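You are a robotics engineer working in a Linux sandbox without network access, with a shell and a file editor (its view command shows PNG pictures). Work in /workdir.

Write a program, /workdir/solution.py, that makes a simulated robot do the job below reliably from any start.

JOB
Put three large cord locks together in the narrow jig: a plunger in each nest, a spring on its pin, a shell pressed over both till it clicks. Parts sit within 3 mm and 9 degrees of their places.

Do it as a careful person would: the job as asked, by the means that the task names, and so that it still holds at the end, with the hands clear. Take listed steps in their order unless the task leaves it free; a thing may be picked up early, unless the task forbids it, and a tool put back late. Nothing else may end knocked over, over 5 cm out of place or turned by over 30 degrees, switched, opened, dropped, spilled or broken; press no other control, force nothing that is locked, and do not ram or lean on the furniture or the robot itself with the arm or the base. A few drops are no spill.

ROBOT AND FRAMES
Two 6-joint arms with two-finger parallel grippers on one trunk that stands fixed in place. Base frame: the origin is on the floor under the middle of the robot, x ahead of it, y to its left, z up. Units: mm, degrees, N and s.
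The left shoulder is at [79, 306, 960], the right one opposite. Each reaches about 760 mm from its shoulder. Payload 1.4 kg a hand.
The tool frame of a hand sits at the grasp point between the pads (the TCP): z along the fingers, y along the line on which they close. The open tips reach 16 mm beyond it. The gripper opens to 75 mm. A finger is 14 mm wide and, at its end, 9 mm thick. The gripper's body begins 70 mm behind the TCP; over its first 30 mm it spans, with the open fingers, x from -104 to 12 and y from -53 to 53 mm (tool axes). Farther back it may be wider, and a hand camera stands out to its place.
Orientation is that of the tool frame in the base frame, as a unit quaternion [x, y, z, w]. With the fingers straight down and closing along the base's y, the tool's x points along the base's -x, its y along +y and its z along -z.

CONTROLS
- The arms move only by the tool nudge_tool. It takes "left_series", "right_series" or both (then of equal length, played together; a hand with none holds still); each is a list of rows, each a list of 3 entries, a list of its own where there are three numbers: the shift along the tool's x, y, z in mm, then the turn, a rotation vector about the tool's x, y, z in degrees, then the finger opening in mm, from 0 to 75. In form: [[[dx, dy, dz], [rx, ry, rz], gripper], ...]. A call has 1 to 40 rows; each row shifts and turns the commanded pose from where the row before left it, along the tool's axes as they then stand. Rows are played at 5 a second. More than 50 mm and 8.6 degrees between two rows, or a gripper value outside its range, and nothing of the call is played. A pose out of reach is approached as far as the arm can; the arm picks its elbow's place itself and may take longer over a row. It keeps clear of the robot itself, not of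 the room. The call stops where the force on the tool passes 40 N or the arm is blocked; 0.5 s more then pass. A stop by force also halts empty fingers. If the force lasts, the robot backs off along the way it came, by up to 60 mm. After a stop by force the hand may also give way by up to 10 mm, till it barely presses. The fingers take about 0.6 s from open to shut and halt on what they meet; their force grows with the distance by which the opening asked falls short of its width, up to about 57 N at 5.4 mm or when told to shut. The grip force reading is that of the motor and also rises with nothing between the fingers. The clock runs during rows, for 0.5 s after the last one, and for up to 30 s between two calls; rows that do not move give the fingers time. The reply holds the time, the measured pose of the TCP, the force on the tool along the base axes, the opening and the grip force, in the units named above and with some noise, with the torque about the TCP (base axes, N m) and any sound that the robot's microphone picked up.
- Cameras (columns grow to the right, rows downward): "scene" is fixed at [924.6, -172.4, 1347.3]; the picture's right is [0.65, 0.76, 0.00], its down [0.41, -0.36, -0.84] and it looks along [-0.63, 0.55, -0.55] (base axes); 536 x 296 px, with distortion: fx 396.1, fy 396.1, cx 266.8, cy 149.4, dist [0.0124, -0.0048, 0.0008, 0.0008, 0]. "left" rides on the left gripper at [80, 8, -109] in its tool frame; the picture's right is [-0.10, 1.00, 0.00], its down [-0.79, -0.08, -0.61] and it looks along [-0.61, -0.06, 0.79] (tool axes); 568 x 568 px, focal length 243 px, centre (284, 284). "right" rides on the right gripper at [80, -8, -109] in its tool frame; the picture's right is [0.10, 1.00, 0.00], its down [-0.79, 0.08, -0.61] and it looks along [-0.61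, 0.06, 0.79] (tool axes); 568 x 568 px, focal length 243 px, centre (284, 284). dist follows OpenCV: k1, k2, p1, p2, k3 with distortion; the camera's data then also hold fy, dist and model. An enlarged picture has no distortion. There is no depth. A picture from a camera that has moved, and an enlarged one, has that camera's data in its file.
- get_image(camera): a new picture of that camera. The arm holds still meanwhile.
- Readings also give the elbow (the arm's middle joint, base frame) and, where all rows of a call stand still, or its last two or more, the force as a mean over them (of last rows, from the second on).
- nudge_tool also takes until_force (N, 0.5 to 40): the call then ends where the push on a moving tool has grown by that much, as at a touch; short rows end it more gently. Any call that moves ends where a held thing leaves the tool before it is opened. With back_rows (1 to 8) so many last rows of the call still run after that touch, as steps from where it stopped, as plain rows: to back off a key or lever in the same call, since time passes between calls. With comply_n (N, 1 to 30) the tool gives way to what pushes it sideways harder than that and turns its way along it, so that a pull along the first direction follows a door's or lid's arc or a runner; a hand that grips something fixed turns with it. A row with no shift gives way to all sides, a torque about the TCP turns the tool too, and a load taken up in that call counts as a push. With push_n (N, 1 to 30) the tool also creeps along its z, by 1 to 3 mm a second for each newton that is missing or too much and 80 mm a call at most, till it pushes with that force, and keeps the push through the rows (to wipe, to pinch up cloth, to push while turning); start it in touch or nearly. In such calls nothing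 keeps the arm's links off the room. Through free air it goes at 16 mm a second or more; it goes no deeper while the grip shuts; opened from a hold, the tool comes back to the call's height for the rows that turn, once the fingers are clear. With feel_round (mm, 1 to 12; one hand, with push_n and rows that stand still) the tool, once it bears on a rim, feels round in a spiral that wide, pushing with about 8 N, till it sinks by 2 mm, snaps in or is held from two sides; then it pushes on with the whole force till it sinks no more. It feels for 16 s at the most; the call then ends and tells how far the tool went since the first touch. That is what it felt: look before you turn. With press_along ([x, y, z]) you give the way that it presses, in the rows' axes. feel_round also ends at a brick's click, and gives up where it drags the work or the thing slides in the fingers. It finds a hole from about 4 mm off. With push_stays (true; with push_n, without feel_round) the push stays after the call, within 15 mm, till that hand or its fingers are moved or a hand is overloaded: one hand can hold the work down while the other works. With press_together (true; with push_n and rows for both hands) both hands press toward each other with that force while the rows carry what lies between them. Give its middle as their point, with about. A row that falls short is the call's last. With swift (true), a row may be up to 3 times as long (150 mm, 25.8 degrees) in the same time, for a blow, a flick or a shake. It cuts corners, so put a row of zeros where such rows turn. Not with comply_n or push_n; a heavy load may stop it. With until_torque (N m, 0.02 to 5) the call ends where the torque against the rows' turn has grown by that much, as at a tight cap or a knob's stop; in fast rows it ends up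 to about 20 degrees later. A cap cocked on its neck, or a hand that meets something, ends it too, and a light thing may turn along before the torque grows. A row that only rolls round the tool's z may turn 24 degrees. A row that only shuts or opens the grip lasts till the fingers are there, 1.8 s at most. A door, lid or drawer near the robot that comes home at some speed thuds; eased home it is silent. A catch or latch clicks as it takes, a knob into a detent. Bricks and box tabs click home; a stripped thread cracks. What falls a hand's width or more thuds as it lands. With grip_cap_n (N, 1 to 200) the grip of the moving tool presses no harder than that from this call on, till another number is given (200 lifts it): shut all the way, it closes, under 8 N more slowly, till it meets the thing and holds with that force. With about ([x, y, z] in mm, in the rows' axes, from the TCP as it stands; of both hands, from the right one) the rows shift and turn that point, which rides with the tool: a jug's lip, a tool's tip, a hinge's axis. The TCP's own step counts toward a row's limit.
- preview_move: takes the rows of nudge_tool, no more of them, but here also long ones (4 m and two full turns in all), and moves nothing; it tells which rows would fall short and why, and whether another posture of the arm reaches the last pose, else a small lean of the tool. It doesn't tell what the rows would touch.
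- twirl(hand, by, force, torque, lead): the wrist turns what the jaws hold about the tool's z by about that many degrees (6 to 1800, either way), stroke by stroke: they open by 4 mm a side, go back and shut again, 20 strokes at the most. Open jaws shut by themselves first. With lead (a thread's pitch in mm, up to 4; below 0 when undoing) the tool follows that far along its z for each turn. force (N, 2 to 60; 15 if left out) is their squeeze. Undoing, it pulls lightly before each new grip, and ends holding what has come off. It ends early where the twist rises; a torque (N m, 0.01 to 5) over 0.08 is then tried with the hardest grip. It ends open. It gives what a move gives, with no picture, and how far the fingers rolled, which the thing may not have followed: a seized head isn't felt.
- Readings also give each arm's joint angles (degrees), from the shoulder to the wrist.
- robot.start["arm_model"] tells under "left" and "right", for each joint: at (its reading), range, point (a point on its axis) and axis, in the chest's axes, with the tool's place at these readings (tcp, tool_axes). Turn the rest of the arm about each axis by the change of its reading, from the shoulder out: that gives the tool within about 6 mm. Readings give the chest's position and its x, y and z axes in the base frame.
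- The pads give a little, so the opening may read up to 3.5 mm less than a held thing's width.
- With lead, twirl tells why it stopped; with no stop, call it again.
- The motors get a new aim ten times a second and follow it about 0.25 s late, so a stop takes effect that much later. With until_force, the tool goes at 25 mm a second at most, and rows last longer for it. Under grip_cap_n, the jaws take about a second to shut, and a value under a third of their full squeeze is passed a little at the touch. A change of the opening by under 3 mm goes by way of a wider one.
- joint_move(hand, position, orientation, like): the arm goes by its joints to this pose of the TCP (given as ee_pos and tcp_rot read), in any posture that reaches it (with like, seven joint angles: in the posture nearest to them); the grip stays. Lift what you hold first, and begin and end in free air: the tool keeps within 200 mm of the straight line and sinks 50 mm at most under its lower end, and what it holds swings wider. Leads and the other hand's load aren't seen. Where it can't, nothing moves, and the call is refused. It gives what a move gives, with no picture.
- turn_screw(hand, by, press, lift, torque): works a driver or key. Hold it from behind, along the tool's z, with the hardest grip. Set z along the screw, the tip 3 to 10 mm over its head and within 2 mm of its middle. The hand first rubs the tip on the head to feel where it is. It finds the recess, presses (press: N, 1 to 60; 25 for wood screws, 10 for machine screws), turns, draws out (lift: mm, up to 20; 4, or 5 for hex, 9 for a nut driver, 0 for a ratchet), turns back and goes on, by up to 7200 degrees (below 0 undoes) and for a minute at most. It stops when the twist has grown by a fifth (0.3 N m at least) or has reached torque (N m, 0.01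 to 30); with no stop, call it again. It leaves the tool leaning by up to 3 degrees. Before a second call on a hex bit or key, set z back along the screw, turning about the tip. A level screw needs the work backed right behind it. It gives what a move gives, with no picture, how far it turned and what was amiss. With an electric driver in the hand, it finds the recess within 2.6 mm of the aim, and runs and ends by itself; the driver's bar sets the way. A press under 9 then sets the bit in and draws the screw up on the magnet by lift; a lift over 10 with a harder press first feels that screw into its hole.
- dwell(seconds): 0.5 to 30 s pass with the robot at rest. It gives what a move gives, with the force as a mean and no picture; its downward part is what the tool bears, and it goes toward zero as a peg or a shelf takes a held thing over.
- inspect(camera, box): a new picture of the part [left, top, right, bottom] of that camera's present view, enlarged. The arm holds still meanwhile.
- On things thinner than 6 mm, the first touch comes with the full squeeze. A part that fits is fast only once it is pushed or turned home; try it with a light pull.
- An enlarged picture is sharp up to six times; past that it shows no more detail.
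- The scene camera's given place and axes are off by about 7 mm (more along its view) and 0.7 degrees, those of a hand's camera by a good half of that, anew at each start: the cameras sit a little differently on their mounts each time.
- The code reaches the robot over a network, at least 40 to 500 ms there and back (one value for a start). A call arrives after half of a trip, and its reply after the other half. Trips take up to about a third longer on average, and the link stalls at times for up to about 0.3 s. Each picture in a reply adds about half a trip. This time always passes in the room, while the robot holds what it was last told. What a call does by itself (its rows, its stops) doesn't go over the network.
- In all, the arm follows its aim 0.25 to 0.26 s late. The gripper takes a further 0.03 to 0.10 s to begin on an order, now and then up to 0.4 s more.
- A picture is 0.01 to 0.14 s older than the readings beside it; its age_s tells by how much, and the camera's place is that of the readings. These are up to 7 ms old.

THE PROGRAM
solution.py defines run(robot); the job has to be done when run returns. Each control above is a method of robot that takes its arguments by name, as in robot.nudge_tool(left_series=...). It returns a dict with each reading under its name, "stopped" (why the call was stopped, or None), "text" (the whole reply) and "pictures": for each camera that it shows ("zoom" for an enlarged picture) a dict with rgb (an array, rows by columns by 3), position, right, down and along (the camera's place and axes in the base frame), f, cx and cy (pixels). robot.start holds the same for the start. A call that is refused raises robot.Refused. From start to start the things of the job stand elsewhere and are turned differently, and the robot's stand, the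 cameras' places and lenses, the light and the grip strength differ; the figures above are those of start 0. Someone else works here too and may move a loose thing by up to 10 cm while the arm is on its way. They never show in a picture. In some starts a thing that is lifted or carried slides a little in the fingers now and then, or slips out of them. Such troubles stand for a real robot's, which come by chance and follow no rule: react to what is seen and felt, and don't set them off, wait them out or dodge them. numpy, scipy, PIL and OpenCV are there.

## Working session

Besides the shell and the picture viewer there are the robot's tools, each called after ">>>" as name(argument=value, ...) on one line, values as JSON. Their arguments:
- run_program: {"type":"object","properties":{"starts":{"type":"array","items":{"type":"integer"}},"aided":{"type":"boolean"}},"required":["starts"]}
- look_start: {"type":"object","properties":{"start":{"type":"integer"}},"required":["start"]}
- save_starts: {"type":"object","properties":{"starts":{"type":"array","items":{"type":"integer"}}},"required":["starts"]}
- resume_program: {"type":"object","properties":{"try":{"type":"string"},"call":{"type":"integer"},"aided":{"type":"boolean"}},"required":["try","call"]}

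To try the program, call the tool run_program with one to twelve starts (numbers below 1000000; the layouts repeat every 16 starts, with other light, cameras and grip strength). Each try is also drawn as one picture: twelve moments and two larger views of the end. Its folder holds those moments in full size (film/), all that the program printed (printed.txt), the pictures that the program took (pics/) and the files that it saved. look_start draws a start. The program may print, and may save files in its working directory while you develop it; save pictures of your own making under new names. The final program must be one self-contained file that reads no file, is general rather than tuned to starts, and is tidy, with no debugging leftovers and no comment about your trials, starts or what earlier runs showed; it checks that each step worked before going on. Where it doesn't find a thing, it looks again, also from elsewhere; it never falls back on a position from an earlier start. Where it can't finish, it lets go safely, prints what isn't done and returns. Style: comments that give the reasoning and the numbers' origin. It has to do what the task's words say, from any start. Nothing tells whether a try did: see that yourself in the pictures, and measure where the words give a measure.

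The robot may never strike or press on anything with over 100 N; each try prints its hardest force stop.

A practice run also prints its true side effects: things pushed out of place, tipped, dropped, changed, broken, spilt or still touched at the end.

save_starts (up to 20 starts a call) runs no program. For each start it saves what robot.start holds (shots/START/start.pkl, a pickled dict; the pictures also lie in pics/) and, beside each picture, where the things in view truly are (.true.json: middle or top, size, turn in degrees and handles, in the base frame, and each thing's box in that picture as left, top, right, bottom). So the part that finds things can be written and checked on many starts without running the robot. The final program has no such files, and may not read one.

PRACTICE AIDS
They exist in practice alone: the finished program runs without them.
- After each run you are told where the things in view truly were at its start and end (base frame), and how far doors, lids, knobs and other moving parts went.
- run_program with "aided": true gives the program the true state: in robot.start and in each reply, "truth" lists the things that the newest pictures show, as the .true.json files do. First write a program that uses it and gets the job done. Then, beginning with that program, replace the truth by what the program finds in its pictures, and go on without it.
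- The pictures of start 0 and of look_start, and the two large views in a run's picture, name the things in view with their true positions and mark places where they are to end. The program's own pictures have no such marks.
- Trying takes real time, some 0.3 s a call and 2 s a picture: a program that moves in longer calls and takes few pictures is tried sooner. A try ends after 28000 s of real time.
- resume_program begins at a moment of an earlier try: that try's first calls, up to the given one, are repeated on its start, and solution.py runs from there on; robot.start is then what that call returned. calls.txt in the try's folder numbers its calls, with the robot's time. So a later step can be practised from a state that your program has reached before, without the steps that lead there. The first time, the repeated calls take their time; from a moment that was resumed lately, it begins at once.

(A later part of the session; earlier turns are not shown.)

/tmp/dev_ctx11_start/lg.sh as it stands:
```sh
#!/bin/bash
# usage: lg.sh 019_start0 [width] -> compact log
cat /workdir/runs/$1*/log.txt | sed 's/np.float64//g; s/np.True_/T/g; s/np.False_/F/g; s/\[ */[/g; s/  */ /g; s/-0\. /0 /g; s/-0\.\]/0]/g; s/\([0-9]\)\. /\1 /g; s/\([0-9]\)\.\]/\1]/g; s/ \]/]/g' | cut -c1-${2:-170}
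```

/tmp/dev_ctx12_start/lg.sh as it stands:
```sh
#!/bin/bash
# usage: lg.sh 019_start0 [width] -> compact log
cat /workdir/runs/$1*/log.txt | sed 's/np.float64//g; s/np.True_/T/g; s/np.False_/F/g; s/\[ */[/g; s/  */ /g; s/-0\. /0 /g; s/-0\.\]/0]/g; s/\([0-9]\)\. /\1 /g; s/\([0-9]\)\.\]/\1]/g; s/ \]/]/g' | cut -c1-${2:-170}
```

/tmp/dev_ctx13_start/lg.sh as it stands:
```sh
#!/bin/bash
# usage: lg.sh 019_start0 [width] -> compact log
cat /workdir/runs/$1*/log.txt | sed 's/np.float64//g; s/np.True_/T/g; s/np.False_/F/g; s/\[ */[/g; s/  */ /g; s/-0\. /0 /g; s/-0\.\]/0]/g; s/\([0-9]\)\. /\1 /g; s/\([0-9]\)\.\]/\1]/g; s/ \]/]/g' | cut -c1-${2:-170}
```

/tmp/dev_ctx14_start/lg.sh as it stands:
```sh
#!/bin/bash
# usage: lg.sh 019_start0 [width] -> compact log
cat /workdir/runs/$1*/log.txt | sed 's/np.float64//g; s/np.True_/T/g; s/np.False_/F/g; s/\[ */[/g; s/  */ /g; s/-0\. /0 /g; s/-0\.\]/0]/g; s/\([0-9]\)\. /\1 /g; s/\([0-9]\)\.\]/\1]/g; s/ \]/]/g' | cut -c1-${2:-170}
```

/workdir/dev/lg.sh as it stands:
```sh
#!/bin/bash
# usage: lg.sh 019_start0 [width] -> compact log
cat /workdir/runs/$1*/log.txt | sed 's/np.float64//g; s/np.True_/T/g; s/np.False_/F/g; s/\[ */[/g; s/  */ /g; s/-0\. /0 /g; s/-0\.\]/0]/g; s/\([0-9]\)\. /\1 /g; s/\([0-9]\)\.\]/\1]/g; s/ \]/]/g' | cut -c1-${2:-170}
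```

```bash
cd /workdir/dev; cat p4_fit.py | sed -n 1,380p
```

```text
# ----------------------------------------------------------------------------
# Pictures, and the fit of shapes to the edges in them.
# ----------------------------------------------------------------------------
def spread(mm, deg):
    """Covariance of a pose from its standard deviations."""
    return np.diag(np.r_[np.broadcast_to(mm, 3), np.broadcast_to(deg, 3) * DEG] ** 2)


def round_kernel(radius):
    return cv2.getStructuringElement(cv2.MORPH_ELLIPSE, (2 * max(round(radius), 1) + 1,) * 2)


def colours(rgb):
    """Soft masks: the green mat, the brown board and the dark grey of the jig."""
    r, g, b = (cv2.GaussianBlur(rgb.astype(np.float32), (0, 0), 0.7) + 5).transpose(2, 0, 1)
    light = (r + g + b) / 3
    green = np.clip(((g - r) / light - 0.10) / 0.12, 0, 1)
    brown = np.clip(((r - g) / light - 0.08) / 0.10, 0, 1) * np.clip(((g - b) / light + 0.02) / 0.08, 0, 1)
    grey = (np.clip((0.30 - (np.abs(g - r) + np.abs(g - b)) / light) / 0.12, 0, 1)
            * np.clip((170 - light) / 40, 0, 1))
    return green, brown, grey


class Node:
    """A pose, in its parent's frame if it has one, and its covariance (None: it is given)."""

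    def __init__(self, T, shape=None, cov=None, parent=None):
        self.shape, self.parent = shape, parent
        self.reset(T, cov)

    def reset(self, T, cov):
        self.local, self.prior, self.cov, self.prior_cov = T, T, cov, cov

    def loosen(self, mm, deg):
        """Take the last fit as the prior of the next, allowing for so much change."""
        self.reset(self.local, self.cov + spread(mm, deg))

    @property
    def T(self):
        return self.local if self.parent is None else self.parent.T @ self.local

    def lineage(self):
        return [self] + ([] if self.parent is None else self.parent.lineage())

    def levers(self, points, pull):
        """For each free node that carries this one: how its six freedoms act on `pull` at the points."""
        for n in self.lineage():
            if n.cov is not None:
                R = np.eye(3) if n.parent is None else n.parent.T[:3, :3]
                yield n, np.c_[pull @ R, np.cross(points - n.T[:3, 3], pull) @ R]


def hidden(points, eye, things, margin=-0.15):
    result = np.zeros(len(points), bool)
    for thing in things:
        back = inv(thing.T)
        result |= thing.shape.hides(apply(back, points), apply(back, eye), margin)
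    return result


class View:
    """One picture. `cam` is the Node of the camera's pose (x right, y down, z along)."""

    def __init__(self, picture, cam=None, blockers=()):
        self.rgb = picture['rgb']
        self.f, self.c = picture['f'], np.array([picture['cx'], picture['cy']]) - 0.5
        self.k1 = picture['dist'][0] if 'dist' in picture else 0.0
        self.size = np.array(self.rgb.shape[1::-1])
        axes = np.c_[picture['right'], picture['down'], picture['along']]
        self.read = pose(Rotation.from_matrix(axes).as_matrix(), picture['position'])
        self.cam = cam or Node(self.read)
        self.blockers = list(blockers)        # nodes that may stand in the way, as the hands do
        self.fields, self.redrawn = {}, {}

    def tone(self):
        # The square root evens out the grain and brings up the edges of the dark jig.
        return cv2.GaussianBlur(np.sqrt(self.rgb.astype(np.float32) * 255 + 800), (0, 0), 0.7)

    def grey(self):
        return cv2.GaussianBlur(np.sqrt(self.rgb.astype(np.float32) * 255 + 800).mean(2), (0, 0), 0.45)

    def frozen(self):
        """This view with the camera taken as given, where it is now."""
        view = copy.copy(self)
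        view.cam, view.redrawn = Node(self.cam.T), {}
        return view

    def crop(self, point, radius):
        """Only so much of this view as shows a box round a point: that is quicker to work on."""
        uv = self.project(point + box(radius, radius, radius))
        low = np.clip(uv.min(0), 0, self.size - 8).astype(int)
        high = np.clip(uv.max(0), low + 8, self.size).astype(int)
        window = np.s_[low[1]:high[1], low[0]:high[0]]
        view = copy.copy(self)
        view.rgb, view.c, view.size = self.rgb[window], self.c - low, high - low
        view.fields, view.redrawn = {}, {}
        for name in {'tone', 'grey', 'white'} & set(vars(self)):
            setattr(view, name, getattr(self, name)[window])
        return view

    def white(self):
        """Soft mask of white plastic. The mat is low in red and the board in blue."""
        level = cv2.GaussianBlur(self.rgb[..., ::2].min(2).astype(np.float32), (0, 0), 1)
        mat = colours(self.rgb[::3, ::3])[0] > 0.5
        usual = np.median(level[::3, ::3][mat]) if mat.mean() > 0.03 else 70
        return np.clip((level - 1.15 * usual - 15) / 30, 0, 1)

    def project(self, points):
        p = apply(inv(self.cam.T), points)
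        xy = p[..., :2] / np.maximum(p[..., 2:], 1.0)
        return xy * (1 + self.k1 * (xy ** 2).sum(-1, keepdims=True)) * self.f + self.c

    def rays(self, pixels):
        xy = (np.asarray(pixels, float) - self.c) / self.f
        xy = xy / (1 + self.k1 * (xy ** 2).sum(-1, keepdims=True))
        return unit(np.concatenate([xy, np.ones_like(xy[..., :1])], -1)) @ self.cam.T[:3, :3].T

    def on_level(self, pixels, z):
        eye, d = self.cam.T[:3, 3], self.rays(pixels)
        return eye + d * ((z - eye[2]) / np.minimum(d[..., 2:], -0.02))

    def scale(self, point):
        """Pixels per mm at a point."""
        return self.f / max(apply(inv(self.cam.T), point)[2], 30.0)

    def inside(self, pixels, border=2):
        return ((pixels > border) & (pixels < self.size - 1 - border)).all(-1)

    def sample(self, image, pixels):
        p = pixels.astype(np.float32)
        return cv2.remap(image, p[..., 0], p[..., 1], cv2.INTER_LINEAR, borderMode=cv2.BORDER_REPLICATE)

    def ripple(self, kernel):
        """Near 1 where light and dark alternate within the kernel, but 0 at a plain edge."""
        depth = (cv2.morphologyEx(self.grey, cv2.MORPH_CLOSE, kernel)
                 - cv2.morphologyEx(self.grey, cv2.MORPH_OPEN, kernel))
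        return depth ** 3 / (depth ** 3 + 11.0 ** 3)

    def wires(self, T):
        """This view, redrawn to be bright where wires cross the axis of a spring at T."""
        a, b = self.project(apply(T, [-Z, Z]))
        way, size = round(heading(b - a) / (10 * DEG)) % 18, max(round(self.scale(T[:3, 3])), 2)
        if (way, size) not in self.redrawn:
            # The kernel is 2 mm long, a little more than the pitch.
            end = np.round(size * np.array([np.cos(way * 10 * DEG), np.sin(way * 10 * DEG)])).astype(int)
            kernel = cv2.line(np.zeros((2 * size + 1,) * 2, np.uint8), (size - end).tolist(),
                              (size + end).tolist(), 1)
            patch = cv2.morphologyEx(self.ripple(kernel), cv2.MORPH_CLOSE, round_kernel(0.7 * size))
            view = self.redrawn[way, size] = copy.copy(self)
            view.tone = np.dstack([cv2.GaussianBlur(patch * 100, (0, 0), 0.5 + 0.12 * size)] * 3)
            view.fields, view.redrawn = {}, {}
        return self.redrawn[way, size]

    def edge_field(self, blur):
        """Edge direction (angle doubled, so that both senses agree) times a levelled strength."""
        if blur not in self.fields:
            gx, gy = (cv2.Sobel(self.tone, cv2.CV_32F, *k) / 5.3 for k in ((1, 0), (0, 1)))
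            power = (gx * gx + gy * gy).mean(2)
            field = np.dstack([(gx * gx - gy * gy).mean(2), 2 * (gx * gy).mean(2)])
            self.fields[blur] = cv2.GaussianBlur(field / (power + 7.0 ** 2)[..., None], (0, 0), blur)
        return self.fields[blur]

    def agreement(self, pixels, across, blur):
        """How well rows of pixels lie on edges of the picture that have the normals `across`."""
        field = self.sample(self.edge_field(blur), pixels)
        score = (field[..., 0] * (across[..., 0] ** 2 - across[..., 1] ** 2)
                 + field[..., 1] * 2 * across[..., 0] * across[..., 1])
        return (score * self.inside(pixels)).mean(-1)

    def match(self, points, directions, blur):
        """The same for edge points in space (guess, point, 3) with their directions."""
        uv = self.project(points)
        return self.agreement(uv, unit(self.project(points + directions) - uv)[..., ::-1] * [1, -1], blur)

    def blocked(self, points, others=(), own=None):
        return hidden(points, self.cam.T[:3, 3], [o for o in others if o is not own and o not in self.blockers]) | \
            hidden(points, self.cam.T[:3, 3], [b for b in self.blockers if b is not own], 0.4)

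    def lever(self, points, across):
        """How far points move along `across` in the picture, per mm that they move in space."""
        uv = self.project(points)
        return np.stack([((self.project(points + 0.01 * e) - uv) * across).sum(1) * 100 for e in (X, Y, Z)], 1)


class Probe:
    """The picture's edge strength across each visible edge point of a body in a view."""

    def __init__(self, view, body, others, reach, step=5.0, soft=0.0):
        self.view, self.body, self.soft = view, body, soft * view.scale(body.T[:3, 3])
        reach = max(reach, 2.5 * self.soft + 2)
        eye = view.cam.T[:3, 3]
        step = max(step / view.scale(body.T[:3, 3]), 0.25)
        p, d, out = body.shape.samples(apply(inv(body.T), eye), step)
        p, d, out = apply(body.T, p), d @ body.T[:3, :3].T, out @ body.T[:3, :3].T
        keep = view.inside(view.project(p)) & ((p - eye) @ view.cam.T[:3, 2] > 20)
        self.whole = int(keep.sum())
        keep[keep] = ~view.blocked(p[keep], others, body)
        p, d, out = p[keep], d[keep], out[keep]
        self.n, self.points, self.directions = len(p), p, d
        if self.n < 3:
            self.n = 0
            return
        self.uv = view.project(p)
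        along = unit(view.project(p + 0.1 * d) - self.uv)
        self.across = along[:, ::-1] * [1, -1]
        self.lever = pull = view.lever(p, self.across)
        self.offsets = np.arange(-reach, reach + 0.1, 0.5 if reach < 8 else 1.0)
        grid = self.uv[:, None] + self.across[:, None] * self.offsets[None, :, None]
        slope = sum(view.sample(view.tone, grid + s * 0.75 * self.across[:, None] + t * along[:, None]) * s
                    for s in (-1, 1) for t in (-1.5, 0, 1.5)) / 3
        strength = np.linalg.norm(slope, axis=2) / np.sqrt(3)
        side = np.sign(((np.cross(d, unit(p - eye)) * out).sum(1))
                       * (np.cross(d, unit(p - eye)) * pull).sum(1))
        strength[slope.sum(2) * side[:, None] > 0] *= 0.35
        # Only ridges count, each at its own sub-pixel place.
        left, mid, right = strength[:, :-2], strength[:, 1:-1], strength[:, 2:]
        ridge = (mid >= left) & (mid > right)
        fine = 0.5 * (left - right) / np.minimum(left - 2 * mid + right, -1e-6)
        self.places = self.offsets[1:-1] + np.clip(fine, -0.5, 0.5) * (self.offsets[1] - self.offsets[0])
        # Grain gives slopes of 1 to 2 levels; from about 8 on an edge is certain.
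        self.weights = np.where(ridge, mid ** 3 / (mid ** 3 + 6.0 ** 3) * (1 + mid / 60), 0.0)

    def seek(self, span):
        """Pull toward the shift of the whole outline, up to span mm, that suits the picture best."""
        reach = min(span * self.view.scale(self.body.T[:3, 3]), 90)
        step = max(1.5, reach / 22)
        shifts = grid(*[np.arange(-reach, reach + 0.1, step)] * 2)
        pick = np.linspace(0, self.n - 1, min(self.n, 160)).astype(int)
        scores = self.view.agreement(self.uv[pick] + shifts[:, None], self.across[pick], round(step * 0.8))
        # Along a straight edge all shifts score alike: a slight bias keeps the least of them.
        best = shifts[(scores - 0.04 * (shifts ** 2).sum(1) / reach ** 2).argmax()]
        self.places, self.weights = (self.across @ best)[:, None], None

    def pull(self, moved, blur):
        """Per point: where the edge is expected, given the points have moved so, and how surely."""
        if self.weights is None:
            return self.places[:, 0], np.ones(self.n)
        w = self.weights * np.exp(-0.5 * ((self.places - moved[:, None]) / max(blur, self.soft)) ** 2)
        total = w.sum(1)
        return (w * self.places).sum(1) / (total + 1e-9), total / (total + 0.25)

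    def support(self, blur=1.0):
        """The share of the points that lie on an edge of the picture."""
        return float(np.minimum(self.pull(np.zeros(self.n), blur)[1] * 1.25, 1).mean()) if self.n else 0.0


def free_nodes(pairs):
    return list(dict.fromkeys(n for view, body in pairs for n in view.cam.lineage() + body.lineage()
                              if n.cov is not None))


def remember(nodes):
    """A function that puts these nodes back as they are now."""
    saved = [(n, n.local, n.cov) for n in nodes]

    def restore():
        for n, local, cov in saved:
            n.local, n.cov = local, cov
    return restore


def fit(pairs, others=(), blurs=(4, 2, 1), step=5.0, seek=0.0):
    """Move the free nodes till the shapes lie on the pictures' edges. pairs: (view, body).

    Each round probes the pictures anew and pulls every edge point toward the ridges within
    about `blur` pixels. With `seek`, a first round looks for the last outline up to so many mm off.
    Returns the last probes, taken at the result.
    """
    bodies = list(dict.fromkeys([b for _, b in pairs] + list(others)))
    nodes = free_nodes(pairs)
    slot = {n: slice(6 * k, 6 * k + 6) for k, n in enumerate(nodes)}
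    size = 6 * len(nodes)
    for turn, blur in enumerate(([2] if seek else []) + list(blurs) if nodes else ()):
        probes = [b.shape.probe(v, b, bodies, 2.5 * blur + 2, step) for v, b in pairs]
        if seek and not turn and probes[-1].n:
            probes[-1].seek(seek)
        probes = [p for p in probes if p.n]
        H0, g0, rows = np.zeros((size, size)), np.zeros(size), []
        for n in nodes:
            H0[slot[n], slot[n]] = np.linalg.inv(n.prior_cov)
            g0[slot[n]] = H0[slot[n], slot[n]] @ gap(n.prior, n.local)
        for p in probes:
            rows.append(np.zeros((p.n, size)))
            for n, part in (*p.body.levers(p.points, p.lever), *p.view.cam.levers(p.points, -p.lever)):
                rows[-1][:, slot[n]] += part
        d, H = np.zeros(size), H0
        for _ in range(8):
            H, g = H0.copy(), g0.copy()
            for p, J in zip(probes, rows):
                target, sure = p.pull(J @ d, blur)
                # Neighbouring points share their errors: each counts as good to 2 pixels only.
                JW = J.T * (sure / max(2.0, blur, p.soft) ** 2)
                H += JW @ J
                g += JW @ target
            d = np.linalg.solve(H, g)
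        cov = np.linalg.inv(H)
        for n in nodes:
            n.local, n.cov = nudged(n.local, d[slot[n]]), cov[slot[n], slot[n]]
    return [b.shape.probe(v, b, bodies, 4, step) for v, b in pairs]


def observe(sights, others=()):
    """Fit one (view, body, seek) after the other, keeping only those that the pictures bear out.

    Returns each one's support, 0 if it was not kept, or None if too little of it is in sight.
    """
    others = [*others, *(body for _, body, _ in sights)]
    kept, before, most, result = [], [], 0.0, []
    for view, body, seek in sights:
        if Probe(view, body, others, 2, 3.0).n < 10:
            result.append(None)
            continue
        pairs = kept + [(view, body)]
        restore = remember(free_nodes(pairs))
        probes = fit(pairs, others, step=4.0, seek=seek)
        after, proof = [p.support() for p in probes], sum(p.n * (p.support() - Shape.least) for p in probes)
        # It must not spoil the earlier fits, unless it outweighs them.
        harmless = all(new > old - 0.12 for new, old in zip(after, before))
        if after[-1] >= body.shape.least and (harmless or proof > most):
            kept, before, most = pairs, after, proof
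            result.append(after[-1])
        else:
            restore()
            result.append(0.0)
    return result


def peaks(guesses, scores, apart, count):
    """Indices of the best guesses that differ from each other by more than `apart`."""
    chosen, open_ = [], np.ones(len(scores), bool)
    while len(chosen) < count and open_.any():
        k = int(np.where(open_, scores, -np.inf).argmax())
        chosen.append(k)
        open_ &= (np.abs(guesses - guesses[k]) > apart).any(1)
    return chosen


def grid(*axes):
    return np.stack(np.meshgrid(*axes, indexing='ij'), -1).reshape(-1, len(axes))


def mean_support(probes):
    return sum(p.support() * p.n for p in probes) / max(sum(p.n for p in probes), 1)


def register(view, mover, bodies, wide_deg, others=(), tries=3, least=0.72):
    """Fit `mover`, which carries the camera, to bodies of known pose if it may be off by so many degrees."""
    start, eye, nodes = mover.local, view.cam.T[:3, 3], free_nodes([(view, b) for b in bodies])
    probes = [Probe(view, b, [*bodies, *others], 2, 8.0) for b in bodies]
    if sum(p.n for p in probes) < 20:
        return 0.0
    points, directions = (np.concatenate([getattr(p, k) for p in probes]) for k in ('points', 'directions'))
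    pick = np.linspace(0, len(points) - 1, 200).astype(int)
    step = max(3.0 / view.f, wide_deg * DEG / 14)
    pans = np.arange(-wide_deg * DEG, wide_deg * DEG + step / 2, step)
    sight = unit(points.mean(0) - eye)
    side = unit(np.cross(sight, view.cam.T[:3, 0]))
    turns = grid(pans, pans, np.linspace(-1, 1, 7) * wide_deg * DEG) @ [side, np.cross(sight, side), sight]
    R = Rotation.from_rotvec(turns).as_matrix()
    scores = view.match((points[pick] - eye) @ R + eye, directions[pick] @ R, round(step * view.f * 0.8))
    results = [(least, remember(nodes))]
    for k in peaks(turns, scores, 2.5 * step, tries):
        results[0][1]()
        mover.local = screw(turns[k], eye, 1.0) @ start
        results.append((mean_support(fit([(view, b) for b in bodies], others, (6, 4, 2, 1), 7.0)), remember(nodes)))
    support, restore = max(results, key=lambda r: r[0])
    restore()
    return support
```

```bash
cd /workdir/dev; cat x_exp.py; cat e20.py; cat spr.py; cat rp.py; ls /workdir/data | tail -20
```

```text
def _wrap(owner, name, before=None, after=None):
    g = owner if isinstance(owner, dict) else None
    f = g[name] if g else getattr(owner, name)
    def w(*a, **k):
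        ctx = before(*a, **k) if before else None
        t0 = _time.process_time(); r = f(*a, **k)
        if after: after(r, ctx, _time.process_time() - t0, *a, **k)
        return r
    if g: g[name] = w
    else: setattr(owner, name, w)
_J = [None]; _M = {}
def _nm(b):
    B = _J[0].bench
    return b.kind.name[:2] if isinstance(b, Part) else 'jig' if b is B.jig else 'brd' if b is B.board else 'fng'
def _jig(T):
    return apply(inv(_J[0].bench.jig.T), T[:3, 3]).round(1)
def _part(p):
    return f'{p.kind.name} {_jig(p.T)} up {p.T[2, :3].round(1)} doubt {p.doubt:.1f} nest {p.nest} home {p.home}'
def _obs(r, ctx, t, sights, others=(), **k):
    bodies = list(dict.fromkeys(b for _, b, _ in sights)); views = list(dict.fromkeys(v for v, _, _ in sights))
    arm = _J[0].arm
    print('    obs', _R[0].n, ' '.join(_nm(b) + ('o' if v.size[1] > 400 else 's') + ('-' if x is None else f'{x * 100:.0f}') for (v, b, _), x in zip(sights, r)),
          *[f'| {_nm(b)} {showgap(b.local, b.prior)}' for b in bodies if isinstance(b, Part) and (norm(gap(b.local, b.prior)[:3]) > 0.8 or norm(gap(b.local, b.prior)[3:]) > 2 * DEG)],
          *[f'| tool {showgap(a.tool.T, a.tool.prior)}' for a in _J[0].bench.arms if norm(gap(a.tool.T, a.tool.prior)[:3]) > 1.5])
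    if arm is not None and arm.mount.cov is not None and len(views) > 1 and any(not isinstance(b, Part) for b in bodies):
        los = unit(FINGER_TIP * Z - arm.mount.local[:3, 3]); _M.setdefault(arm, arm.mount.prior[:3, 3]); _logf[0].seek(_logf[0].tell() - 1)
        print(f' m{(arm.mount.local[:3, 3] - _M[arm]) @ los:.1f}{(arm.mount.local[:3, :3] @ arm.camera.node.local[:3, 3]) @ los:+.1f}')
    shot(_R[0].n, sorted(views, key=lambda v: -v.size[1]), bodies)
_wrap(globals(), 'observe', after=_obs)
_wrap(globals(), 'seek_in_plane', after=lambda r, c, t, views, kind, T, frame, *a: print('    seek', kind.name, round(r[0], 2), miss(pose(frame[:3, :3], T[:3, 3]), r[1] @ inv(T) @ pose(frame[:3, :3], T[:3, 3])).round(1), f'cpu {t:.1f}'))
def _spr(r, c, t, view, plunger, others):
    side = unit(np.cross(plunger.T[:3, 2], plunger.T[:3, 3] - view.cam.T[:3, 3])); axis = apply(plunger.T, np.linspace(15.45, 19.64, 9)[:, None] * Z)
    w = view.sample(view.wires(plunger.T).tone[..., 0], view.project(axis + np.array([-1.5, 0, 1.5, -7, -6, 6, 7])[:, None, None] * side)).mean(1) / 100
    print('    spring?', r, w.round(2))
_wrap(globals(), 'spring_shows', after=_spr)
_wrap(globals(), 'best_order', after=lambda r, c, t, b: print('order', [k.name[:2] + str(n) for k, n in r], f'cpu {t:.0f}'))
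_wrap(Bench, 'fix', after=lambda r, c, t, s, arm: print('   fix', _R[0].n, arm.hand, round(r, 2)))
_wrap(Bench, 'survey', after=lambda r, c, t, s: print('survey', _R[0].n, s.jig.T[:3, 3].round(), 'board', _jig(s.board.T), 'leaflet', _jig(s.leaflet.T), f'cpu {t:.0f}'))
_wrap(Bench, 'track', lambda s: (s.board.T, s.leaflet.T), lambda r, c, t, s: [print('   MOVED', n, showgap(b.T, T)) for n, b, T in zip(('board', 'leaflet'), (s.board, s.leaflet), c) if not np.allclose(b.T, T)])
def _note(r, old, t, s, view, sure):
    print('  note', _R[0].n, f'cpu {t:.0f}', 'unsure', s.unsure)
    for p in old:
        if p not in s.parts: print('   gone', _part(p))
    for p in s.parts:
        if p not in old: print('   found', _part(p))
    cv2.imwrite(f'n{_R[0].n:04d}.jpg', draw(view, s.things)[..., ::-1])
_wrap(Bench, 'note', lambda s, v, sure: list(s.parts), _note)
_wrap(Bench, 'review', lambda s, n: print(f'review t={_R[0].t:.0f}'))
_wrap(Bench, 'examine', after=lambda r, c, t, s, nest, arm=None: print('  examine', _R[0].n, nest, [(p.kind.name, p.home, p.clicked, str(miss(s.jig.T @ shift((nest - 1) * NEST_PITCH, 0, p.kind.seat), p.T)[:3].round(1))) for p in s.parts if p.nest == nest]))
def _gr(g, c, t, s, parts, grudge):
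    if g is None: return print('  NO GRASP', s.last.min())
    T = g.part.T @ g.grip
    print(f'  grasp {g.arm.hand} cost {g.cost:.1f} (seat {s.last.min():.1f}) {_jig(g.part.T)} axis {g.axis.round(1)} tilt {np.arccos(-T[2, 2]) / DEG:.0f} rough {g.rough} stroke {g.stroke} cpu {t:.0f}')
_wrap(Planner, 'grasp', after=_gr)
_wrap(Planner, 'target', after=lambda r, c, t, s, arm, part, sc: print(f'  target t={_R[0].t:.0f} final {r[1]} {_jig(r[0])} up {r[0][2, :3].round(1)} tilt {np.arccos(-(r[0] @ inv(part.local))[2, 2]) / DEG:.0f} cpu {t:.0f}'))
_wrap(Job, 'fetch', lambda s, kind, nest: print(f'FETCH {kind.name} {nest} t={_R[0].t:.0f} call {_R[0].n}'))
_wrap(Job, 'confirm', after=lambda r, c, t, s, part: print('  confirm', _R[0].n, _part(r), 'moved', gap(r.T, part.T)[:3].round(1)))
_wrap(Job, 'put_away', lambda s: print('  PUT AWAY'))
_wrap(Arm, 'grip', after=lambda r, c, t, s, o: print('   grip', _R[0].n, round(o, 1), s.width, s.sounds[-1] if s.sounds[-1] != 'None' else ''))
_wrap(Arm, 'bear_down', after=lambda r, c, t, s, a, b: print('   bear', _R[0].n, b, s.force, s.sounds[-1]))
_wrap(Arm, 'slide', after=lambda r, c, t, s, d, p=0: print('   slide', _R[0].n, d.round(1), s.force, s.sounds[-1]))
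_ap = Job.approach
def _approach(s, goal, point, axes, stages, leeway, pace, look):
    arm, key = s.arm, stages[:3][-1][0]
    def lk(stage):
        look(stage); h = stages[stage][0]; A = arm.raked(goal(key), point, h - key) if h > key else goal(h); F = pose(axes(), apply(A, point))
        print(f'   at {h:.1f} miss', miss(F, arm.tool.T @ inv(A) @ F).round(1), f'side {arm.aside(A, point):.1f} F{arm.force[2]:.0f} n{_N[0]}', arm.sounds[-1] if arm.sounds[-1] != 'None' else ''); _N[0] = 0
    _N[0] = 0
    r = _ap(s, goal, point, axes, stages, leeway, pace, lk)
    if not r: print('   BLOCKED')
    return r
Job.approach = _approach
_N = [0]
_wrap(Arm, 'follow', lambda *a, **k: _N.__setitem__(0, _N[0] + 1))
def begin(robot, old=None):
    _R[0] = Rec(robot, old); _J[0] = Job(_R[0]); return _J[0]
class _Enough(BaseException): pass
def limited(job, seconds, setbacks):
    real = Job.advance
    def adv(s):
        if _R[0].t > seconds or sum(s.setbacks.values()) > setbacks: print('LIMIT'); _b.print('LIMIT'); raise _Enough()
        return real(s)
    Job.advance = adv
    try: job.work()
    except _Enough: pass
    job.finish()
    import resource
    print('END', _R[0].n, _R[0].t); _b.print('calls', _R[0].n, 'time', _R[0].t, 'setbacks', dict(job.setbacks), 'MB', resource.getrusage(0).ru_maxrss // 1024, 'cpu', round(_time.process_time()))
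def run(robot, old=None):
    limited(begin(robot, old), 2300, 9)
import sys,re,subprocess,glob
for run in sorted(glob.glob('/workdir/runs/03[2-9]*')+glob.glob('/workdir/runs/04*')):
    name=run.split('/')[-1]
    L=subprocess.run(['./lg.sh',name,'200'],capture_output=True,text=True).stdout.split('\n')
    out=[]; top=None; on=False; sl=[]
    for i,l in enumerate(L):
        if l.startswith(' target'): tilt=re.search(r'tilt (\d+)',l).group(1); sl=[]
        m=re.search(r'\| sp \[(\S+) (\S+) (\S+)\]',l)
        if m and l.startswith(' obs'): sl.append(round((float(m[1])**2+float(m[3])**2)**.5*(1 if float(m[3])>0 else -1),1))
        if l.startswith(' at 12.3'): top=re.search(r'F(-?\d+)',l).group(1); on=True
        elif l.startswith(' at 5.0') and on:
            m=re.search(r'miss \[(\S+) (\S+) (\S+) ',l); F=re.search(r'F(-?\d+)',l).group(1)
            res='B' if 'BLOCKED' in L[i+1] else ('ON' if "'spring'" in next((x for x in L[i:] if x.startswith(' examine')),'') else 'LOST')
            print(name,'tilt',tilt,m.groups(),'F',top,'->',F,res,sl); sl=[]; on=False
# usage: rp.py <run> <from> <to> : rows and readings of the nudge calls
from env import *
st,L=loadrec(sys.argv[1])
for n in range(int(sys.argv[2]),int(sys.argv[3])+1):
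    nm,k,r=L[n-1]
    if nm=='nudge_tool':
        h=list(k)[0].split('_')[0]; rows=k[h+'_series']
        print(n,h,len(rows),'len',round(sum(norm(x[0]) for x in rows)),'pos',r[h+'_ee_pos'],'q',r[h+'_joint angles'],'F',r[h+'_ft_force'],r['stopped'] and 'STOP')
027_start6
028_start20
028_start22
029_start37
029_start44
035_start41
036_start39
037_start33
037_start34
```

```bash
cd /workdir/dev; python spr.py; ./lg.sh 037_start34 170 | awk '/FETCH spring/{c++} c==2' | head -70
```

```text
034_start53 tilt 54 ('0.2', '-0.1', '-0.3') F 1 -> 2 ON []
034_start53 tilt 45 ('0.2', '-0.5', '-1.2') F 1 -> 1 ON [0.8]
034_start53 tilt 38 ('1.5', '1', '0') F 2 -> 2 ON [0.9]
034_start60 tilt 33 ('-0.1', '-0.3', '0.5') F 0 -> 2 ON []
034_start60 tilt 44 ('-0.2', '-0.6', '0.7') F 2 -> 1 ON []
034_start60 tilt 38 ('0.8', '4.6', '5.2') F 1 -> 5 B []
034_start60 tilt 38 ('1.1', '3', '4.5') F 0 -> 4 B []
034_start60 tilt 38 ('-0.3', '-0.5', '-0.6') F 0 -> 1 ON []
035_start41 tilt 18 ('0.3', '0', '0.5') F 0 -> -0 ON [0.9]
035_start41 tilt 30 ('1.5', '0.4', '0.2') F 1 -> 1 ON []
035_start41 tilt 42 ('3.8', '1.7', '2.8') F 1 -> 4 B []
035_start41 tilt 42 ('0.9', '0', '0.7') F 0 -> 2 ON []
035_start43 tilt 19 ('-1.1', '-0.8', '1.1') F 0 -> 2 ON [-0.8, 1.3]
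035_start43 tilt 25 ('0.2', '-0.6', '0') F 1 -> 2 ON []
035_start43 tilt 22 ('0.1', '-0.1', '-1.1') F -0 -> 1 ON []
036_start39 tilt 33 ('-0.2', '0.3', '-0.5') F 2 -> 2 ON []
036_start39 tilt 24 ('-0.4', '0', '0.9') F 1 -> 1 ON [1.1]
036_start39 tilt 27 ('0.2', '0.7', '0') F 1 -> 1 ON [-4.4, 0.8, -1.1, 0.8]
036_start42 tilt 48 ('0.4', '-0.4', '-0.1') F 2 -> 2 ON []
036_start42 tilt 36 ('-0.1', '0', '0.3') F 0 -> 0 ON []
036_start42 tilt 45 ('1', '1.5', '-0.4') F 1 -> 2 ON [-3.0, 1.9]
037_start33 tilt 19 ('0', '0.4', '2.3') F 0 -> 2 B []
037_start33 tilt 19 ('0.1', '0.1', '4.4') F 1 -> 6 B []
037_start33 tilt 19 ('1.3', '0.6', '4.4') F -0 -> 5 B []
037_start33 tilt 19 ('-0.5', '-0.3', '4.2') F -0 -> 6 B []
037_start33 tilt 19 ('0.2', '-0.9', '3.1') F 0 -> 3 B []
037_start33 tilt 19 ('-1', '0.2', '-0.5') F 0 -> 1 ON [-1.6]
037_start33 tilt 24 ('-0.5', '-0.4', '0.6') F 1 -> 1 ON []
037_start33 tilt 35 ('0.1', '0', '0.4') F 1 -> 0 ON [-0.6, 0.2]
037_start34 tilt 18 ('-0.1', '-0.3', '3.9') F 1 -> 8 B [0.9]
037_start34 tilt 18 ('-0.4', '-0.6', '-0.4') F 1 -> 1 ON []
037_start34 tilt 29 ('1.7', '0.7', '2') F 1 -> 4 LOST [2.1, -1.6, 5.1, -3.8, 1.9]
037_start34 tilt 44 ('0.5', '1.1', '0.4') F 2 -> 2 ON [1.1, 0.9, 0.6]
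037_start34 tilt 31 ('-0.9', '-0.3', '-1.5') F 1 -> 2 ON [0.1]
FETCH spring 1 t=508 call 245
 grasp left cost 0.2 (seat 0.0) [171 -202.6 8.4] axis [0.6 0.8 0] tilt 30 rough False stroke None cpu 0
 fix 247 left 0.98
 obs 251 jigo- brdo- fngs89 m-0.9+0.0
 obs 251 spo100 sps97
 confirm 251 spring [170.4 -202.5 8.3] up [0 0 1] doubt 0.0 nest None home False moved [-0.3 0.5 -0.1]
 grasp left cost 0.2 (seat 0.0) [170.4 -202.5 8.3] axis [0.6 0.8 0] tilt 30 rough False stroke None cpu 0
 obs 255 jigo- brdo- fngs88 sps100 spo100 m-0.9-0.1
 at 13.9 miss [-0.8 -0.4 0.5 0 -0.1 -0.1] side -0.4 F1 n2 
 obs 258 jigo- brdo- fngs79 sps96 spo100 m-0.9-0.3
 at 0.0 miss [-0.2 -0.4 0 0.2 0.5 -0.1] side -0.4 F1 n1 
 grip 259 0 3.8 
 obs 262 jigo- brdo- fngs94 sps- spo100 | sp [-1.5 0 -2.5] [0 0 0] m-0.9+0.0
 target t=536 final True [0.4 -0.1 41.2] up [0 0 1] tilt 29 cpu 0
 fix 264 left 0.93
 obs 266 jigo86 brdo99 fngs95 pls90 plo99 sps- spo71 | sp [1.2 0 1.7] [0 0 0] m-1.0-0.2
 obs 269 jigo87 brdo99 fngs98 pls90 plo97 sps99 spo99 | sp [-0.9 0 -1.3] [0 0 0] m-1.0-0.3
 at 12.3 miss [0 -1.7 2.6 0 0.2 -0.1] side -1.5 F1 n1 
 obs 276 jigo87 brdo99 fngs97 pls87 plo97 sps98 spo74 | sp [2.5 0 4.5] [0 0 0] m-1.0-0.3
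 at 12.3 miss [0.4 -0.3 -4.9 0.1 0.1 0] side -0.4 F2 n5 
 obs 280 jigo87 brdo99 fngs97 pls89 plo98 sps100 spo82 | sp [-2.1 0 -3.2] [0 0 0] m-1.1-0.3
 at 12.3 miss [0.1 0 4 0 0.4 0.2] side -0.1 F0 n2 
 obs 286 jigo88 brdo99 fngs97 pls87 plo98 sps87 spo79 | sp [0.8 0 1.7] [0 0 0] m-1.1-0.3
 at 12.3 miss [0.5 0 -1 0.2 0.1 0.1] side -0.3 F1 n4 
 obs 289 jigo86 brdo99 fngs97 m-1.1-0.1
 at 5.0 miss [1.7 0.7 2 0.2 -0.1 0.1] side -0.3 F4 n1 
 grip 290 12.8 12.8 
 obs 293 jigo85 brdo99 fngs98 m-1.1-0.0
 seek shell 0.36 [7.3 0.3 -9.6 -2.1 5.7 0.9] cpu 0.7
 seek plunger 0.99 [-0.3 0.1 -4.2 0.1 -0.4 0] cpu 0.6
 obs 293 jigo85 brdo99 fngs98 pls88 plo98 m-1.1-0.0
 spring? False [0 0 0 0 0 0 0]
 examine 293 1 [('plunger', True, False, '[-0.3 0.1 -0.3]')]
review t=600
 note 309 cpu 11 unsure set()
 found spring [16.3 41.8 2.6] up [0 1 0] doubt 0.0 nest None home False
```

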